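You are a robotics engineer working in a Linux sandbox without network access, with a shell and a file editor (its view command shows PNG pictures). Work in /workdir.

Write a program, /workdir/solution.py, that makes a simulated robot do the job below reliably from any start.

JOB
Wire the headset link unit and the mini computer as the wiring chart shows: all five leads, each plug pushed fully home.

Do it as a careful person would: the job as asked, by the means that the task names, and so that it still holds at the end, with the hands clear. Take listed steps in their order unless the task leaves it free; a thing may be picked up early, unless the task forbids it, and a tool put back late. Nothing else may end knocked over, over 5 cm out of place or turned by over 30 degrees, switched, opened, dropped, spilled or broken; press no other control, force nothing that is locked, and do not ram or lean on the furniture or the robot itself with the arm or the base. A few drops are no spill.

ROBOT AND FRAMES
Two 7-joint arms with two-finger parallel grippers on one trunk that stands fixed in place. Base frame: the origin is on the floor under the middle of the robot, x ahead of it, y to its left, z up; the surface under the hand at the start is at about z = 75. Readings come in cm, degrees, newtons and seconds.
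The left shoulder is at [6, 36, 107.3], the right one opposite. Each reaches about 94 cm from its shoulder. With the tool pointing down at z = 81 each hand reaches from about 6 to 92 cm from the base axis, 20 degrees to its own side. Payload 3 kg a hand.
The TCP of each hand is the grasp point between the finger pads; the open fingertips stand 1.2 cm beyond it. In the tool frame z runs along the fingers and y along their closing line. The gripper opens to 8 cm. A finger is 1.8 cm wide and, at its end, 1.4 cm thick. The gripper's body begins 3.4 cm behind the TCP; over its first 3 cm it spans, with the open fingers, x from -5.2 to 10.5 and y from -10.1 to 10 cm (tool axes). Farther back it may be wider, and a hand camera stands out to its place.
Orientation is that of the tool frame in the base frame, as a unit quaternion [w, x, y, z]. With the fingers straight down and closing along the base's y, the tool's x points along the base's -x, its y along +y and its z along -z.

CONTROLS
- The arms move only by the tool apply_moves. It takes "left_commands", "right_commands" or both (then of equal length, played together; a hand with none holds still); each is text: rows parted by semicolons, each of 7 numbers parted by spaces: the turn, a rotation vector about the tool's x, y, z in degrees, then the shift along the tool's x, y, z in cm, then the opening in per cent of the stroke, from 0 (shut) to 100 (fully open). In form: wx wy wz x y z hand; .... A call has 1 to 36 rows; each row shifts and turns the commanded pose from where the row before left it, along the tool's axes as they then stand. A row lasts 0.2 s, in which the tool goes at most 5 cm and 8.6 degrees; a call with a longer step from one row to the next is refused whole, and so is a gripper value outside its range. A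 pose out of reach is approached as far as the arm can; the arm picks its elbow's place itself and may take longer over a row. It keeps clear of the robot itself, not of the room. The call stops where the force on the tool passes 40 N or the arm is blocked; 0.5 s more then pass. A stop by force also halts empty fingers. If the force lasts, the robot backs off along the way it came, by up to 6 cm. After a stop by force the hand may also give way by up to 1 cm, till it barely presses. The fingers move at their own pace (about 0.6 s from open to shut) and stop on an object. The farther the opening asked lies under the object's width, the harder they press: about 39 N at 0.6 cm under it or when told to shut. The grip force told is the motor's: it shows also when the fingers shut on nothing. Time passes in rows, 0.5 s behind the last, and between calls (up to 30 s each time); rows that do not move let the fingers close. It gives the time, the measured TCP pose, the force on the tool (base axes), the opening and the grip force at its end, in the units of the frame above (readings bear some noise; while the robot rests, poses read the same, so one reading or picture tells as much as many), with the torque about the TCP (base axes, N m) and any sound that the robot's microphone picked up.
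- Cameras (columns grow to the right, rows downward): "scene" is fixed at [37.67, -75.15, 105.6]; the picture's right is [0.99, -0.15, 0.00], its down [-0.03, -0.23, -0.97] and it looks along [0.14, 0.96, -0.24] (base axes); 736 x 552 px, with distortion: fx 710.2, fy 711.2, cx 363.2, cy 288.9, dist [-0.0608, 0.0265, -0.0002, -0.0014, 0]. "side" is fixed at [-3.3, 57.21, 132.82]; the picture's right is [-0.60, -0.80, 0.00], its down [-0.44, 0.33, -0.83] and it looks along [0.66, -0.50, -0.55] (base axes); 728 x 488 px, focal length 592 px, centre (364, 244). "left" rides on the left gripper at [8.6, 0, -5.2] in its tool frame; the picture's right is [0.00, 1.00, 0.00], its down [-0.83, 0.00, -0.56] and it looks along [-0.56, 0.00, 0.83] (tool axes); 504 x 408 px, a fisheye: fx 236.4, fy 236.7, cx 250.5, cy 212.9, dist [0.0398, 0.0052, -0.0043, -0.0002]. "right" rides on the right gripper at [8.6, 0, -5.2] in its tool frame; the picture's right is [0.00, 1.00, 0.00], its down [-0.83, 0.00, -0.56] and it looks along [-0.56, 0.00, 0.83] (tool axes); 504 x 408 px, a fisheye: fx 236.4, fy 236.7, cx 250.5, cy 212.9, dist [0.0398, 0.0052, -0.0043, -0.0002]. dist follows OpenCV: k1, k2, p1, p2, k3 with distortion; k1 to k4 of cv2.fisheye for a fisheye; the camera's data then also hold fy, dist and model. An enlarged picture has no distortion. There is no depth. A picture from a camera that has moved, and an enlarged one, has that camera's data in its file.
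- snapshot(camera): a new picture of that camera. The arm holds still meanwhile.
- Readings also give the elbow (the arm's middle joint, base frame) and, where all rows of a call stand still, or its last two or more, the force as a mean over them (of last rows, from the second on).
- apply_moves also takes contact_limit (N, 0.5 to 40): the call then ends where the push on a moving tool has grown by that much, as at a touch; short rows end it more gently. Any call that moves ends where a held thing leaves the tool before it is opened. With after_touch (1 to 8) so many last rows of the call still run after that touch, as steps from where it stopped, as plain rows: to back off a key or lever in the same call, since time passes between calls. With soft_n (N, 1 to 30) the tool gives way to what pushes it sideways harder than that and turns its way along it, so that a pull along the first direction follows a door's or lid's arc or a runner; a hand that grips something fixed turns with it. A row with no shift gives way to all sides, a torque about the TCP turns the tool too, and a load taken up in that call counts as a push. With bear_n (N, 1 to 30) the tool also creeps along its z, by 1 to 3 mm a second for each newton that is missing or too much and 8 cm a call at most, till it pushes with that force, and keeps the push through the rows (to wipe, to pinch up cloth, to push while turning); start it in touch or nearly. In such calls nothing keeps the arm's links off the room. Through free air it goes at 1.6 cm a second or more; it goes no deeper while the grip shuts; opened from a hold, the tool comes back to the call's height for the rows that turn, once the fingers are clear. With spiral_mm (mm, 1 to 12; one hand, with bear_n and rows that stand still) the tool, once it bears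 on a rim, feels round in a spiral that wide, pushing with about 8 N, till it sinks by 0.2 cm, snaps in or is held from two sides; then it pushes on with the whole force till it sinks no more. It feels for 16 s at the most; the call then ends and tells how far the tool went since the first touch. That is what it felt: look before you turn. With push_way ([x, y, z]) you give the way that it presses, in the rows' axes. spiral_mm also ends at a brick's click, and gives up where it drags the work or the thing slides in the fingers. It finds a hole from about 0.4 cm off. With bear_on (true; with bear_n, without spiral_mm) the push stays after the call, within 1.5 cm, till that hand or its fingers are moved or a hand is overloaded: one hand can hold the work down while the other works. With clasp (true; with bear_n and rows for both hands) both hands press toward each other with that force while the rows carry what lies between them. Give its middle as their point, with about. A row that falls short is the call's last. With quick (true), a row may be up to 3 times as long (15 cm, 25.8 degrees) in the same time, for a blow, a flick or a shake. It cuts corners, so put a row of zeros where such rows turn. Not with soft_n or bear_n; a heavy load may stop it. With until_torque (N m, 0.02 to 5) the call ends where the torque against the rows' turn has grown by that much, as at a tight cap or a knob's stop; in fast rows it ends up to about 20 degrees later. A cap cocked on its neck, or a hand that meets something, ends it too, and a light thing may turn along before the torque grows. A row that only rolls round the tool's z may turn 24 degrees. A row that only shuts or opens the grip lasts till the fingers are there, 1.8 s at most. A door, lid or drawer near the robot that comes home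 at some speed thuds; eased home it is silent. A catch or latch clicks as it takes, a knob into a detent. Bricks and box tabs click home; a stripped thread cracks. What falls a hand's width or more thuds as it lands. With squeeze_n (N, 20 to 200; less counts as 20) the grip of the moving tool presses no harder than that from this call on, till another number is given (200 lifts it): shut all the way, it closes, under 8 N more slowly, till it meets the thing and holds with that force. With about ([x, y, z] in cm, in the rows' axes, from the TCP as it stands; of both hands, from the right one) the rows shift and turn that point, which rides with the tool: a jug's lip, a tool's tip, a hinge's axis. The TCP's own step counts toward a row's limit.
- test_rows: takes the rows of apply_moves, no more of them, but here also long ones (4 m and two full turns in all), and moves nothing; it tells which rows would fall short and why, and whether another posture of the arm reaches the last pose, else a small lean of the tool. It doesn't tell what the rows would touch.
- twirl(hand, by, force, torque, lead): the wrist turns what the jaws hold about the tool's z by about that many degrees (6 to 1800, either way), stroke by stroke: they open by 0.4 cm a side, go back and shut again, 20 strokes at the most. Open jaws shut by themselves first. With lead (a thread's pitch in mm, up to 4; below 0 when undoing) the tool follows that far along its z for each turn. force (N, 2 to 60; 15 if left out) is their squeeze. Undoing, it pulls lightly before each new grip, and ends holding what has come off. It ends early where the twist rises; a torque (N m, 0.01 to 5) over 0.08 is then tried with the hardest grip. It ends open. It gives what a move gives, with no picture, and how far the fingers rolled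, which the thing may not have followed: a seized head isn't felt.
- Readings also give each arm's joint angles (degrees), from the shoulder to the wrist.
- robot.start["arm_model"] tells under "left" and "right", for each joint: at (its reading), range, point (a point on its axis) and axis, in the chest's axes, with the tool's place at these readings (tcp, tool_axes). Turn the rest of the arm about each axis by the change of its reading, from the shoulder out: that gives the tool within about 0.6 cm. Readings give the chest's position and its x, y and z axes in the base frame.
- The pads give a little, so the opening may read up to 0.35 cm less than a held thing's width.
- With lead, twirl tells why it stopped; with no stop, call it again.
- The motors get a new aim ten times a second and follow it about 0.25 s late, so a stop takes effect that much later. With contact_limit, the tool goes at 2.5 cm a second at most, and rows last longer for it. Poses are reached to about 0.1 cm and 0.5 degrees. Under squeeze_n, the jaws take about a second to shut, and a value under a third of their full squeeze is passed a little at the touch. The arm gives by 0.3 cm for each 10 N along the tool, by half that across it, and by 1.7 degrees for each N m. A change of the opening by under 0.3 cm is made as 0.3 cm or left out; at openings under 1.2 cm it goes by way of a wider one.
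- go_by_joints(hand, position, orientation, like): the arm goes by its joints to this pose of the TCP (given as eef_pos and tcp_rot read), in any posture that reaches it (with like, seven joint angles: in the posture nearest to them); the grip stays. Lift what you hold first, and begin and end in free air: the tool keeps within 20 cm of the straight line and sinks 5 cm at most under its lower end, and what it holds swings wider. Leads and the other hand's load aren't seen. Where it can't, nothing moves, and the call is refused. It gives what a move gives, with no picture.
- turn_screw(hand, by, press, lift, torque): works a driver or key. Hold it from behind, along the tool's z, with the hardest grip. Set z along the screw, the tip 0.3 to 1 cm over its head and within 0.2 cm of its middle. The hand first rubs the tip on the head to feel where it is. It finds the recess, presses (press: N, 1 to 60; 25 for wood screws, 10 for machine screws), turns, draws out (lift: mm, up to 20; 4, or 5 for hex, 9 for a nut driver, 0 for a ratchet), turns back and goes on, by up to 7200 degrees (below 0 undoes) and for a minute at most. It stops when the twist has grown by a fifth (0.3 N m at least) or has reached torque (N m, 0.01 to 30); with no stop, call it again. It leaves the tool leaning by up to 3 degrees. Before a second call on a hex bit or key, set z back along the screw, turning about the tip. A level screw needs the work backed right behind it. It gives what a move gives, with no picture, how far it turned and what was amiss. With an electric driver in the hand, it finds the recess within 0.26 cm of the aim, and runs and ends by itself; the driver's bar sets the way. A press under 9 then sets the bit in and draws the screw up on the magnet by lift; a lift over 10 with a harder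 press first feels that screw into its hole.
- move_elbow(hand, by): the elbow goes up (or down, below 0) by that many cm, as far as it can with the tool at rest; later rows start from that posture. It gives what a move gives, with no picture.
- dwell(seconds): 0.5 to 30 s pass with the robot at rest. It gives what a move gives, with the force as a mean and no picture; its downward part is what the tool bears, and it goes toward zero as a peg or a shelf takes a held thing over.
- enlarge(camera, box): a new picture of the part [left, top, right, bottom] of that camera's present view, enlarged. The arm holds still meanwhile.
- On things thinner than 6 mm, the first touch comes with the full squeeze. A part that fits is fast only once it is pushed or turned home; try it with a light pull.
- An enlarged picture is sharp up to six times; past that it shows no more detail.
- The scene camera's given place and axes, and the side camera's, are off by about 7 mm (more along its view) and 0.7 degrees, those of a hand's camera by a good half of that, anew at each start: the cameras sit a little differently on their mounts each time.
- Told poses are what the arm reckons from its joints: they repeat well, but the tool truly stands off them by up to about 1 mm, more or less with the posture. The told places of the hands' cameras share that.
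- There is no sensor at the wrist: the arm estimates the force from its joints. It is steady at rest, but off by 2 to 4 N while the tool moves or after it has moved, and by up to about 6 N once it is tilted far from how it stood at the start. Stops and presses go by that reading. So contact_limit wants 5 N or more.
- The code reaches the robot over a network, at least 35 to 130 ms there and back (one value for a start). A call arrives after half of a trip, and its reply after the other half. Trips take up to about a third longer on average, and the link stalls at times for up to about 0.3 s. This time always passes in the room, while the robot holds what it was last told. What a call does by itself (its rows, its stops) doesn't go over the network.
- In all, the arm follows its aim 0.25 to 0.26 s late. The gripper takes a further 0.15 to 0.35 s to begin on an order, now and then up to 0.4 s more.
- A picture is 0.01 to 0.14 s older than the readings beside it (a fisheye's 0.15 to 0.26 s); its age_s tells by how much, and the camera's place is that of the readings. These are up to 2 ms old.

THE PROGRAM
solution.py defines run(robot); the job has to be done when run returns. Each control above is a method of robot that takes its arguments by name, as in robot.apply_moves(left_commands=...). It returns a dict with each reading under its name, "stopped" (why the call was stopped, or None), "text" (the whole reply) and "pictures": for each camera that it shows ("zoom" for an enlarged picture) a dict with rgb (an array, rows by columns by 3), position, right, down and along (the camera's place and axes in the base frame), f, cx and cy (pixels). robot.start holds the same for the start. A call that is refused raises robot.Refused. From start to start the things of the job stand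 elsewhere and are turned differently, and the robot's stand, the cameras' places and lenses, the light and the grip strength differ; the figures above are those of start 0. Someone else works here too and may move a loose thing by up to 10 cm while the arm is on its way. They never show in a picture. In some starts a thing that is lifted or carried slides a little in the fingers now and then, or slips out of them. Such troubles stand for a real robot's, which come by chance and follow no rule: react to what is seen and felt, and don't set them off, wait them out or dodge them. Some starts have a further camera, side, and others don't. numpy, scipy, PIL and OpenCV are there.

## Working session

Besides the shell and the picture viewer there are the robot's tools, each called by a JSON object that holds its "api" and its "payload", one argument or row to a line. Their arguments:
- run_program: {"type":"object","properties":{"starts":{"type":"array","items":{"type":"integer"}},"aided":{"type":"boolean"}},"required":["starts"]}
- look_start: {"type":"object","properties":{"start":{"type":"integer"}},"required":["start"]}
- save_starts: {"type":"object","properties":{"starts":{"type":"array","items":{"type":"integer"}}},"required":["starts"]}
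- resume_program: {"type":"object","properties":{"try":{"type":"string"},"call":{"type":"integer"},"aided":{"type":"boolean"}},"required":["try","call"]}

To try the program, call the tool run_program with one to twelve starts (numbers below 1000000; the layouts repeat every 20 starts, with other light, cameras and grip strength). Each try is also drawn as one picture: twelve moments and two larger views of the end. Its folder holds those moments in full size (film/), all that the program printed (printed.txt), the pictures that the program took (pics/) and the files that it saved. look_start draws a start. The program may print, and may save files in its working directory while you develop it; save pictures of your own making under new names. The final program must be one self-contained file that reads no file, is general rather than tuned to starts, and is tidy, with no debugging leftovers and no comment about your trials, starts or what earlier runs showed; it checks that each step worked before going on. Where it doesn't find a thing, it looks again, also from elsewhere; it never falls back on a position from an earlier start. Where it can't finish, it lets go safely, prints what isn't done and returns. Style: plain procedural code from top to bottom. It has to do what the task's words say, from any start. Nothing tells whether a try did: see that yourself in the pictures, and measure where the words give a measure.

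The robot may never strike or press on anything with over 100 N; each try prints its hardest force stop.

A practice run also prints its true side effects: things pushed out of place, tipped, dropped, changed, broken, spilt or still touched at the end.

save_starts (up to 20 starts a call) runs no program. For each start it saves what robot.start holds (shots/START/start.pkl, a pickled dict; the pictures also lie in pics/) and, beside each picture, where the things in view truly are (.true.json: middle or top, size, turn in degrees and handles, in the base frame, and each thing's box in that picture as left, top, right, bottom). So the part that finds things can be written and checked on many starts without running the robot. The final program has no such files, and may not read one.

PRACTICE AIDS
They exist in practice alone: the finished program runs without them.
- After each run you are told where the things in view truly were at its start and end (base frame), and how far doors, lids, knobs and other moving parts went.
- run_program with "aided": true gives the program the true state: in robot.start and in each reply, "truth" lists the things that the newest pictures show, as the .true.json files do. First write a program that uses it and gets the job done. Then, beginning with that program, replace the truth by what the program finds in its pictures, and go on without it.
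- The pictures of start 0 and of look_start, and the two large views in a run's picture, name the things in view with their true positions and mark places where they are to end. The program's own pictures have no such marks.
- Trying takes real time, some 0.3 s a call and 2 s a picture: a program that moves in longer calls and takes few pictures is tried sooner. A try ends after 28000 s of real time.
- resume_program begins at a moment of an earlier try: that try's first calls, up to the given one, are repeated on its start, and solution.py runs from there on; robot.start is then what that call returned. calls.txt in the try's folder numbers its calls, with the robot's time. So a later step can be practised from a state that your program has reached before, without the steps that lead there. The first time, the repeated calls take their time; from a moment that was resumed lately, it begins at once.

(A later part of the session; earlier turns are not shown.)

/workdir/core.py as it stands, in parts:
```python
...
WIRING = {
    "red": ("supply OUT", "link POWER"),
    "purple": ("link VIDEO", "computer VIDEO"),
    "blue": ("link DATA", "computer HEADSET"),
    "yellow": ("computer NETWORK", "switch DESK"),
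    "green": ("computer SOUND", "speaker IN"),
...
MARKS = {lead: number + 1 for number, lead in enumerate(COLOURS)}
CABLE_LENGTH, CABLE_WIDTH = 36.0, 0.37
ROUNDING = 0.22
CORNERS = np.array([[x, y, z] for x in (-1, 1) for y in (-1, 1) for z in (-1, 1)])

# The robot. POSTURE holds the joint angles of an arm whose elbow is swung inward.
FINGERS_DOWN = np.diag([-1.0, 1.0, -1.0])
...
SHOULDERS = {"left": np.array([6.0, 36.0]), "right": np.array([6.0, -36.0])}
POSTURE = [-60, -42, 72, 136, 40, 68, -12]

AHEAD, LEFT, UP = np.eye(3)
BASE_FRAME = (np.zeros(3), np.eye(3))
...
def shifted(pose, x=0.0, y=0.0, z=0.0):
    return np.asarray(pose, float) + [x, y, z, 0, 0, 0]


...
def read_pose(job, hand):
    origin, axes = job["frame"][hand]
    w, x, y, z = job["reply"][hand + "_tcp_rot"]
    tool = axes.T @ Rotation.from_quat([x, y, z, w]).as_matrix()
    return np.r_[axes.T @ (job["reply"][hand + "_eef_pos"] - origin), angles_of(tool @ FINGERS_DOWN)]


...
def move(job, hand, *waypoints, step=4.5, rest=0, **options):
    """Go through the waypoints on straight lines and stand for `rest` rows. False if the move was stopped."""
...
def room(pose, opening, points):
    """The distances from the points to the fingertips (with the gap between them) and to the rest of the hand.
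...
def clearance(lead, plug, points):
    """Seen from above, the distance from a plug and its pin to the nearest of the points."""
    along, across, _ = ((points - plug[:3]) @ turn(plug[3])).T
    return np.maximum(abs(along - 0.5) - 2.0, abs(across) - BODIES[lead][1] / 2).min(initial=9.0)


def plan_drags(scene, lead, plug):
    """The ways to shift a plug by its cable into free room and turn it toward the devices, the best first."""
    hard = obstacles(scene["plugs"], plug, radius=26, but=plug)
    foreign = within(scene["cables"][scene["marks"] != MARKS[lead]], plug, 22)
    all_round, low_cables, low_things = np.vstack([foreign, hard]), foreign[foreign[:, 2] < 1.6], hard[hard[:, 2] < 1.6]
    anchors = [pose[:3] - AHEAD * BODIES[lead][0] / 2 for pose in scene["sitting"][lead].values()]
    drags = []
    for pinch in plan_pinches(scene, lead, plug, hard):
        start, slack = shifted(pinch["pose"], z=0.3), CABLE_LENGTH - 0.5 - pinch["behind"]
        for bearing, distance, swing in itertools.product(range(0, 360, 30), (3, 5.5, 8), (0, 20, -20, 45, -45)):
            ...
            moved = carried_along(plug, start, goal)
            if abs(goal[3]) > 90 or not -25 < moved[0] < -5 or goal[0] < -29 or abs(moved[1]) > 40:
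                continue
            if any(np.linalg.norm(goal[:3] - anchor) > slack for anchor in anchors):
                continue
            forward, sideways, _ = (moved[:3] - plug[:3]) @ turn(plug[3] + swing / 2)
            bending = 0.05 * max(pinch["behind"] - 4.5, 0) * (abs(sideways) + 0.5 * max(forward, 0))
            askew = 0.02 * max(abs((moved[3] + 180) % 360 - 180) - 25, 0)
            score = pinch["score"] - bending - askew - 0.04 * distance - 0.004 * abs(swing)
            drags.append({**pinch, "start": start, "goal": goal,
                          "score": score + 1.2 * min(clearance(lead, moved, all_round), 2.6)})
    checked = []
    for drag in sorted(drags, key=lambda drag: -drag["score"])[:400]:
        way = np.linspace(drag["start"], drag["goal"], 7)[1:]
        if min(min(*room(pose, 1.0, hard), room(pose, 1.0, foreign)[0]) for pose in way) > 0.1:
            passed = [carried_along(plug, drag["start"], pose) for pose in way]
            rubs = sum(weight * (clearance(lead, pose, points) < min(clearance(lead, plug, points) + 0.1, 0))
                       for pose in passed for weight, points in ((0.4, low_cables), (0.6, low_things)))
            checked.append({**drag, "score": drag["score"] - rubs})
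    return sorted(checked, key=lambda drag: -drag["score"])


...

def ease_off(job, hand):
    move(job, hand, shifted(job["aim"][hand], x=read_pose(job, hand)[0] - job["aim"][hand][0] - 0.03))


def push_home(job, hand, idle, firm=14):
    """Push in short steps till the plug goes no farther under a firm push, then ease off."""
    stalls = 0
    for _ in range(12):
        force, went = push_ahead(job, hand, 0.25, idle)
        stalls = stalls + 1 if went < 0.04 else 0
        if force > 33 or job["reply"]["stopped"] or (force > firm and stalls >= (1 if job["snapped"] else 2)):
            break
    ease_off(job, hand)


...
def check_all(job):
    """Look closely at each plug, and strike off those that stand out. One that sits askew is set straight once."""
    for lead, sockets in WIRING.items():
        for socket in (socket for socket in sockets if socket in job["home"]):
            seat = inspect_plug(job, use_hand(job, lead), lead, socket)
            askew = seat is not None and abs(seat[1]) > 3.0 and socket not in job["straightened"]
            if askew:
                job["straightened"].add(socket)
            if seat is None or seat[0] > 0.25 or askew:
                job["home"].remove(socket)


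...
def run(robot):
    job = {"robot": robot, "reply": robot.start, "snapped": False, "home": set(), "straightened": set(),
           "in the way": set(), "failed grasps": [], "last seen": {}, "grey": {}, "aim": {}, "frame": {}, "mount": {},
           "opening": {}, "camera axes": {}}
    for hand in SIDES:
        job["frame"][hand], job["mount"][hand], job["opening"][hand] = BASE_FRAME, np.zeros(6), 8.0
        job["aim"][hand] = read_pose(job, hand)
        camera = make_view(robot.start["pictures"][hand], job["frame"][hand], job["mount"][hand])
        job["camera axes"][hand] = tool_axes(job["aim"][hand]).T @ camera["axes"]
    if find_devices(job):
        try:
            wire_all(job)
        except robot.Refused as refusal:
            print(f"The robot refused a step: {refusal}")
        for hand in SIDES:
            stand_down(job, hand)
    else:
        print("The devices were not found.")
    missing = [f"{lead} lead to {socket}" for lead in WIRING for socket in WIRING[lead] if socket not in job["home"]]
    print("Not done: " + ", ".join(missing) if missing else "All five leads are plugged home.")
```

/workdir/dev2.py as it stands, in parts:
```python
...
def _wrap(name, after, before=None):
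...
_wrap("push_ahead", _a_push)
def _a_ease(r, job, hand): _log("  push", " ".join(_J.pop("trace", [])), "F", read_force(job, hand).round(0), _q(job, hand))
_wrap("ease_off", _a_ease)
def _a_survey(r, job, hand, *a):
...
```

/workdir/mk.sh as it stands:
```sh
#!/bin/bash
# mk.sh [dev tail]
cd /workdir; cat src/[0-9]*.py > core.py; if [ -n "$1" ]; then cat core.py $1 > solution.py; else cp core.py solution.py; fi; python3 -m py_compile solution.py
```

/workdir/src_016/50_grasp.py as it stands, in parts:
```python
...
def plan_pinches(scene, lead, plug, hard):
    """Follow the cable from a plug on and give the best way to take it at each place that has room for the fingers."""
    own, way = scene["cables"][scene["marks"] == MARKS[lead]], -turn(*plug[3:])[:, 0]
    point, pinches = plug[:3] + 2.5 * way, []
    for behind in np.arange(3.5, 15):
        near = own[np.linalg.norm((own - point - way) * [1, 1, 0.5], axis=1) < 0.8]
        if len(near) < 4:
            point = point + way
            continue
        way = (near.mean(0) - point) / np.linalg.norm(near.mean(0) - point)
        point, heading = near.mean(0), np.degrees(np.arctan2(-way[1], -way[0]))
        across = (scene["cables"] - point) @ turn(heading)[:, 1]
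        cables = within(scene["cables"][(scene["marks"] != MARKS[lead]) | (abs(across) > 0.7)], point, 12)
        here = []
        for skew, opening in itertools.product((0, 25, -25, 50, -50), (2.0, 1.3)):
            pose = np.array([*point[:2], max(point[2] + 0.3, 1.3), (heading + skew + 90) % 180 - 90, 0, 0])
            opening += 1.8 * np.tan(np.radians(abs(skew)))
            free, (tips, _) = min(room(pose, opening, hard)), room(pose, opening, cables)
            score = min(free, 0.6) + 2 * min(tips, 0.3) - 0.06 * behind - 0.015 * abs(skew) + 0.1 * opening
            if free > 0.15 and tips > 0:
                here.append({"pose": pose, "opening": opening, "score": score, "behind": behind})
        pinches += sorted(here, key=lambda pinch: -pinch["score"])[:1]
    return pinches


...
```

View /workdir/v/a.png

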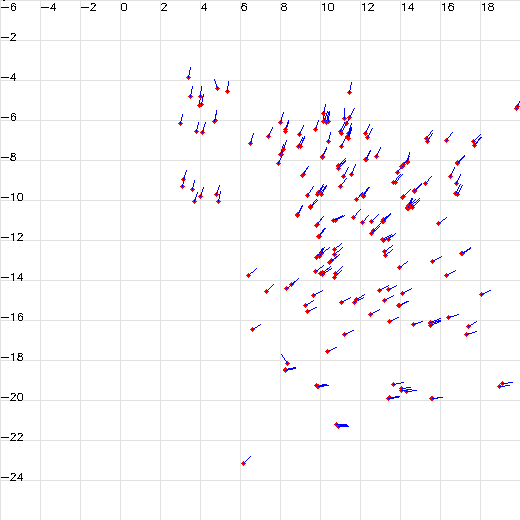

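```bash
cd /workdir && cp -r src src_021 && cat t_d.py && python3 - <<'E'
def sub(f,a,b):
    s=open(f).read(); assert s.count(a)==1,(f,a,s.count(a)); open(f,'w').write(s.replace(a,b))
g='src/50_grasp.py'
sub(g,'''def plan_drags(scene, lead, plug):
''','''def spring_back(scene, lead, plug):
    """How far a lead with one end plugged in would push its loose plug outward from a place."""
    spans = [(plug[1] - pose[1]) * (1 if socket == WIRING[lead][1] else -1)
             for socket, pose in scene["sitting"][lead].items()]
    return sum(max(LEAST_SPAN - span, 0) for span in spans)


def plan_drags(scene, lead, plug):
''')
sub(g,'''            score = pinch["score"] - bending - askew - 0.04 * distance - 0.004 * abs(swing)
            drags.append({**pinch, "start": start, "goal": goal,
                          "score": score + 1.2 * min(clearance(lead, moved, all_round), 2.6)})
''','''            gain = 1.2 * min(clearance(lead, moved, all_round), 2.6) - 0.6 * spring_back(scene, lead, moved)
            score = pinch["score"] + gain - bending - askew - 0.04 * distance - 0.004 * abs(swing)
            drags.append({**pinch, "start": start, "goal": goal, "score": score})
''')
sub(g,'''        if min(min(*room(pose, 1.0, hard), room(pose, 1.0, foreign)[0]) for pose in way) > 0.1:
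''','''        if min(min(room(pose, 1.0, hard)) for pose in way) > 0.1:
''')
sub(g,'''            checked.append({**drag, "score": drag["score"] - rubs})
''','''            shoves = any(room(pose, 1.0, foreign)[0] < 0.1 for pose in way)
            checked.append({**drag, "score": drag["score"] - rubs - 1.5 * shoves})
''')
sub('src/00_head.py','CABLE_LENGTH, CABLE_WIDTH = 36.0, 0.37\n','CABLE_LENGTH, CABLE_WIDTH, LEAST_SPAN = 36.0, 0.37, 8.5\n')
w='src/60_work.py'
sub(w,'''def ease_off(job, hand):
    move(job, hand, shifted(job["aim"][hand], x=read_pose(job, hand)[0] - job["aim"][hand][0] - 0.03))


''','')
sub(w,'''till the plug goes no farther under a firm push, then ease off."""''','''till the plug goes no farther under a firm push, then ease off to a light one."""''')
sub(w,'''        if force > 33 or job["reply"]["stopped"] or (force > firm and stalls >= (1 if job["snapped"] else 2)):
            break
    ease_off(job, hand)
''','''        if force > 31 or job["reply"]["stopped"] or (force > firm and stalls >= (1 if job["snapped"] else 2)):
            break
    move(job, hand, shifted(job["aim"][hand], x=-ARM_GIVE * max(force - 7, 0)))
''')
sub('src/00_head.py','POSTURE = [-60, -42, 72, 136, 40, 68, -12]\n','POSTURE = [-60, -42, 72, 136, 40, 68, -12]\nARM_GIVE = 0.025\n')
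sub('src/00_head.py','# The robot. POSTURE holds the joint angles of an arm whose elbow is swung inward.','# The robot. POSTURE holds the joint angles of an arm whose elbow is swung inward; ARM_GIVE is in cm per newton.')
sub(w,'''    """Look closely at each plug, and strike off those that stand out. One that sits askew is set straight once."""''','''    """Look closely at each plug, and strike off those that stand out. A doubtful one gets one more push."""''')
sub(w,'''            askew = seat is not None and abs(seat[1]) > 3.0 and socket not in job["straightened"]
            if askew:
                job["straightened"].add(socket)
            if seat is None or seat[0] > 0.25 or askew:
                job["home"].remove(socket)
''','''            most_gap, most_yaw = (0.28, 8.0) if socket in job["pushed again"] else (0.15, 2.5)
            if seat is None or seat[0] > most_gap or abs(seat[1]) > most_yaw:
                job["home"].remove(socket)
                job["pushed again"].add(socket)
''')
sub(w,'"straightened": set()','"pushed again": set()')
d=open('dev2.py').read()
d=d.replace('def _a_ease(r, job, hand):','def _a_ease(r, job, hand, *a, **k):').replace('_wrap("ease_off", _a_ease)','_wrap("push_home", _a_ease)')
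open('dev2.py','w').write(d)
E
./mk.sh dev2.py; awk 'length>120' core.py; grep -n "def push_home" -A14 core.py
```

```text
from sv import *
import time,re
# t_d.py run... : draw the drags planned at the surveys that led to a PINCH
ims=[];lab=[]
for run in runs(*sys.argv[1:]):
    L=open(f'runs/{run}/log.txt').read().split('\n'); n=None
    for l in L:
        if ' survey ' in l: n=int(re.search(r'#(\d+)',l).group(1))
        if ' state ' in l: lead=l.split('state')[1].split()[0]
        if 'PINCH' in l or 'DRAG' in l:
            S=pickle.load(open(f'runs/{run}/survey{n:03d}.pkl','rb')); sc=S['scene']
            job={'home':set(sc['sitting'][lead])}
            if not sc['loose'][lead]: continue
            im=topview(sc,s=14); P=lambda p:(int((42-p[1])*14),int((2-p[0])*14))
            for plug in sc['loose'][lead]:
                g=plan_grasps(sc,lead,plug,WIRING[lead][0])
                if g and g[0]['clean']: continue
                t=time.time(); D=plan_drags(sc,lead,plug); t=time.time()-t
                if not D: print(run,n,lead,'none'); continue
                d=D[0]; m=carried_along(plug,d['start'],d['goal'])
                print(run,n,lead,'score %.2f behind %.1f'%(d['score'],d['behind']),d['start'][:4],(d['goal']-d['start'])[:4],'t %.1f'%t)
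                cv2.arrowedLine(im,P(d['start']),P(d['goal']),(0,0,0),2)
                c=m[:3]+(np.array([[1,1,0],[1,-1,0],[-1,-1,0],[-1,1,0]])*BODIES[lead]/2)@turn(*m[3:]).T
                cv2.polylines(im,[np.array([P(q) for q in c])],True,(0,0,0),2)
            y=np.mean([p[1] for p in sc['loose'][lead]]); c=int(np.clip((42-y)*14,200,84*14-200))
            ims.append(im[:480,c-200:c+200]); lab.append(run[4:]+':%d %s'%(n,lead))
mont(ims,'v/a.png',5,1,lab)
979:def push_home(job, hand, idle, firm=14):
980-    """Push in short steps till the plug goes no farther under a firm push, then ease off to a light one."""
981-    stalls = 0
982-    for _ in range(12):
983-        force, went = push_ahead(job, hand, 0.25, idle)
984-        stalls = stalls + 1 if went < 0.04 else 0
985-        if force > 31 or job["reply"]["stopped"] or (force > firm and stalls >= (1 if job["snapped"] else 2)):
986-            break
987-    move(job, hand, shifted(job["aim"][hand], x=-ARM_GIVE * max(force - 7, 0)))
988-
989-
990-def feel_for_socket(job, hand):
991-    """With the pin on the rim, feel round for the opening."""
992-    pose = job["aim"][hand]
993-    send_rows(job, hand, [pose] * 2, bear_n=10, spiral_mm=3, push_way=list(AHEAD @ tool_axes(pose)))
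```

```bash
cd /workdir && sed -i 's/if force > 31 or/if force > 33 or/' src/60_work.py && ./mk.sh dev2.py && python3 - <<'E'
import glob,re,numpy as np,collections
D=collections.defaultdict(list)
for f in glob.glob('runs/01[4-7]_*/log.txt')+glob.glob('runs/02*/log.txt'):
    L=open(f).read().split('\n')
    for a,b in zip(L,L[1:]):
        if '  push' in a and '*' in a and 'plug_in' in b:
            t=re.findall(r':(-?\d+)',a.split('*')[0]); D[' '.join(b.split()[3:5])].append(max(map(int,t)))
for k,v in D.items(): print(k,len(v),np.percentile(v,[0,50,90,100]))
E
python3 t_d.py 017_start59 021_start219 021_start241 016_start1 021_start247 017_start25 | cut -c1-120
```

```text
computer VIDEO 44 [ 9.  16.  21.4 29. ]
link VIDEO 44 [ 9.  16.  19.7 22. ]
link POWER 44 [ 8. 16. 19. 22.]
supply OUT 44 [ 8.  15.  18.7 26. ]
link DATA 45 [11. 16. 20. 27.]
computer HEADSET 45 [12. 17. 20. 23.]
speaker IN 44 [ 9. 15. 20. 22.]
computer SOUND 44 [ 9.  14.5 20.  24. ]
switch DESK 44 [ 9.  14.  17.7 18. ]
computer NETWORK 44 [10. 14. 17. 20.]
017_start59 222 blue score 1.56 behind 5.5 [-10.64   5.11   1.6   -6.44] [ -1.15   7.92   0.   -20.  ] t 1.4
017_start59 240 blue score 2.25 behind 3.5 [-9.92  4.52  1.6  13.71] [-1.97  7.75  0.    0.  ] t 1.4
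017_start59 257 blue score 1.96 behind 4.5 [-10.71   4.24   1.6   16.  ] [-2.87  7.47  0.   20.  ] t 1.5
021_start219 225 blue none
021_start219 290 blue score 1.95 behind 3.5 [-8.03  4.83  1.6   3.95] [ -7.32   3.22   0.   -20.  ] t 1.5
021_start219 307 blue score 0.37 behind 7.5 [-10.77   5.11   1.6    4.41] [ -7.49   2.81   0.   -20.  ] t 1.4
021_start241 236 blue score 1.65 behind 10.5 [-15.87   4.26   1.6   26.35] [-1.77  2.42  0.   20.  ] t 1.4
021_start241 254 blue score 2.16 behind 8.5 [-18.02   3.94   1.6   23.93] [ -2.03   7.74   0.   -20.  ] t 1.5
021_start241 272 blue score 2.09 behind 3.5 [-13.34   4.31   1.6   15.89] [1.75 7.81 0.   0.  ] t 1.4
016_start1 238 blue score 1.72 behind 10.5 [-16.05   4.25   1.6   27.71] [-1.77  2.42  0.   20.  ] t 1.3
016_start1 256 blue score 2.09 behind 5.5 [-14.91   5.08   1.6   16.59] [1.62 5.26 0.   0.  ] t 1.4
016_start1 274 blue score 2.43 behind 4.5 [-13.71   4.13   1.6   16.73] [2.33 7.65 0.   0.  ] t 1.3
021_start247 200 purple score 3.15 behind 4.5 [-20.39   5.19   1.6    4.18] [ -0.02  -5.5    0.   -20.  ] t 1.3
021_start247 200 purple score 3.93 behind 4.5 [-20.31   9.3    1.6   -7.14] [0.86 7.95 0.   0.  ] t 1.5
021_start247 246 purple score 2.12 behind 6.5 [-17.87   9.93   1.6  -62.37] [-1.63 -2.52  0.   45.  ] t 1.3
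021_start247 264 purple score 2.36 behind 3.5 [-18.35  13.85   1.6  -56.84] [-8.   -0.26  0.    0.  ] t 1.5
021_start247 383 green score 3.93 behind 4.5 [-13.5  -20.73   1.6   -8.87] [-7.94  0.99  0.    0.  ] t 1.5
021_start247 383 green score 4.19 behind 3.5 [-13.29 -23.87   1.6    4.84] [-1.3 -2.7  0.   0. ] t 2.1
017_start25 154 purple score 1.30 behind 14.5 [-18.35  11.41   1.6  -41.88] [ -2.92   0.67   0.   -20.  ] t 0.3
017_start25 195 purple score 2.47 behind 5.5 [-12.76   6.93   1.6  -38.  ] [ 1.88  2.34  0.   20.  ] t 1.5
```

View /workdir/v/a.png

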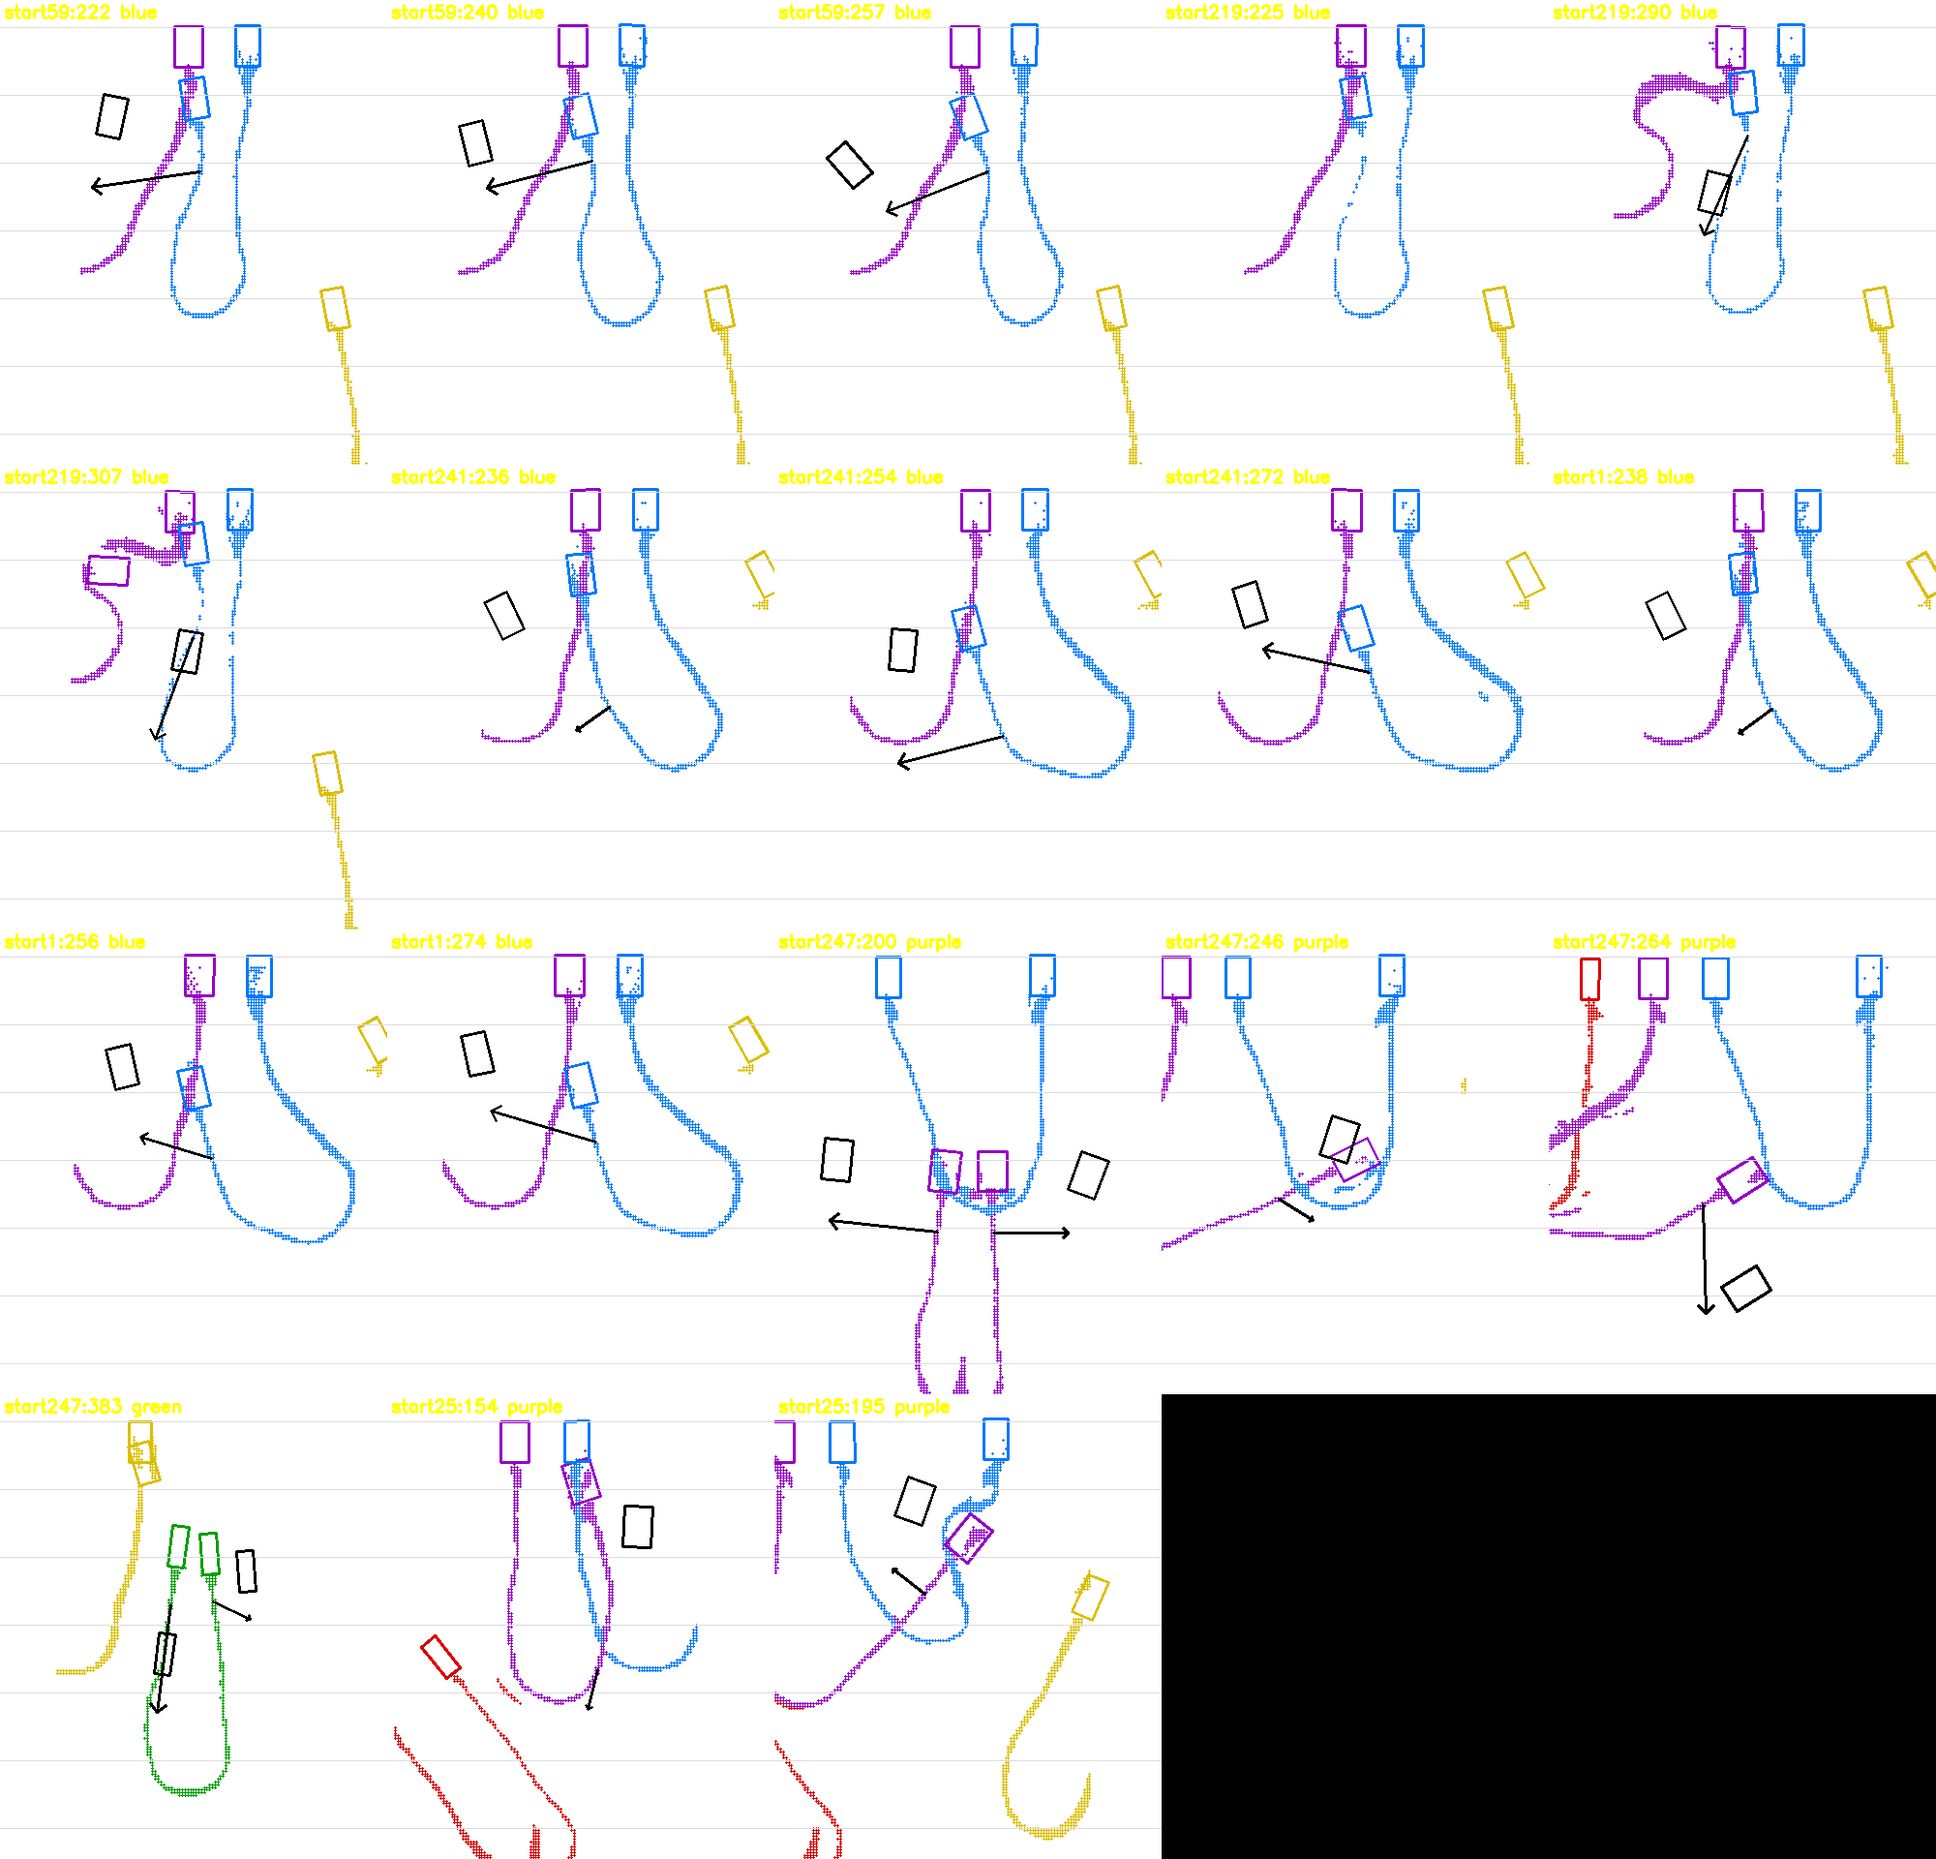

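```bash
cd /workdir && sed -i 's/        if len(near) < 4:/        if len(near) < 2:/' src/50_grasp.py && ./mk.sh dev2.py && python3 t_d.py 021_start219 | cut -c1-120
```

```text
021_start219 225 blue none
021_start219 290 blue score 1.95 behind 3.5 [-8.03  4.83  1.6   3.95] [ -7.32   3.22   0.   -20.  ] t 1.4
021_start219 307 blue score 0.37 behind 7.5 [-10.77   5.11   1.6    4.41] [ -7.49   2.81   0.   -20.  ] t 1.3
```

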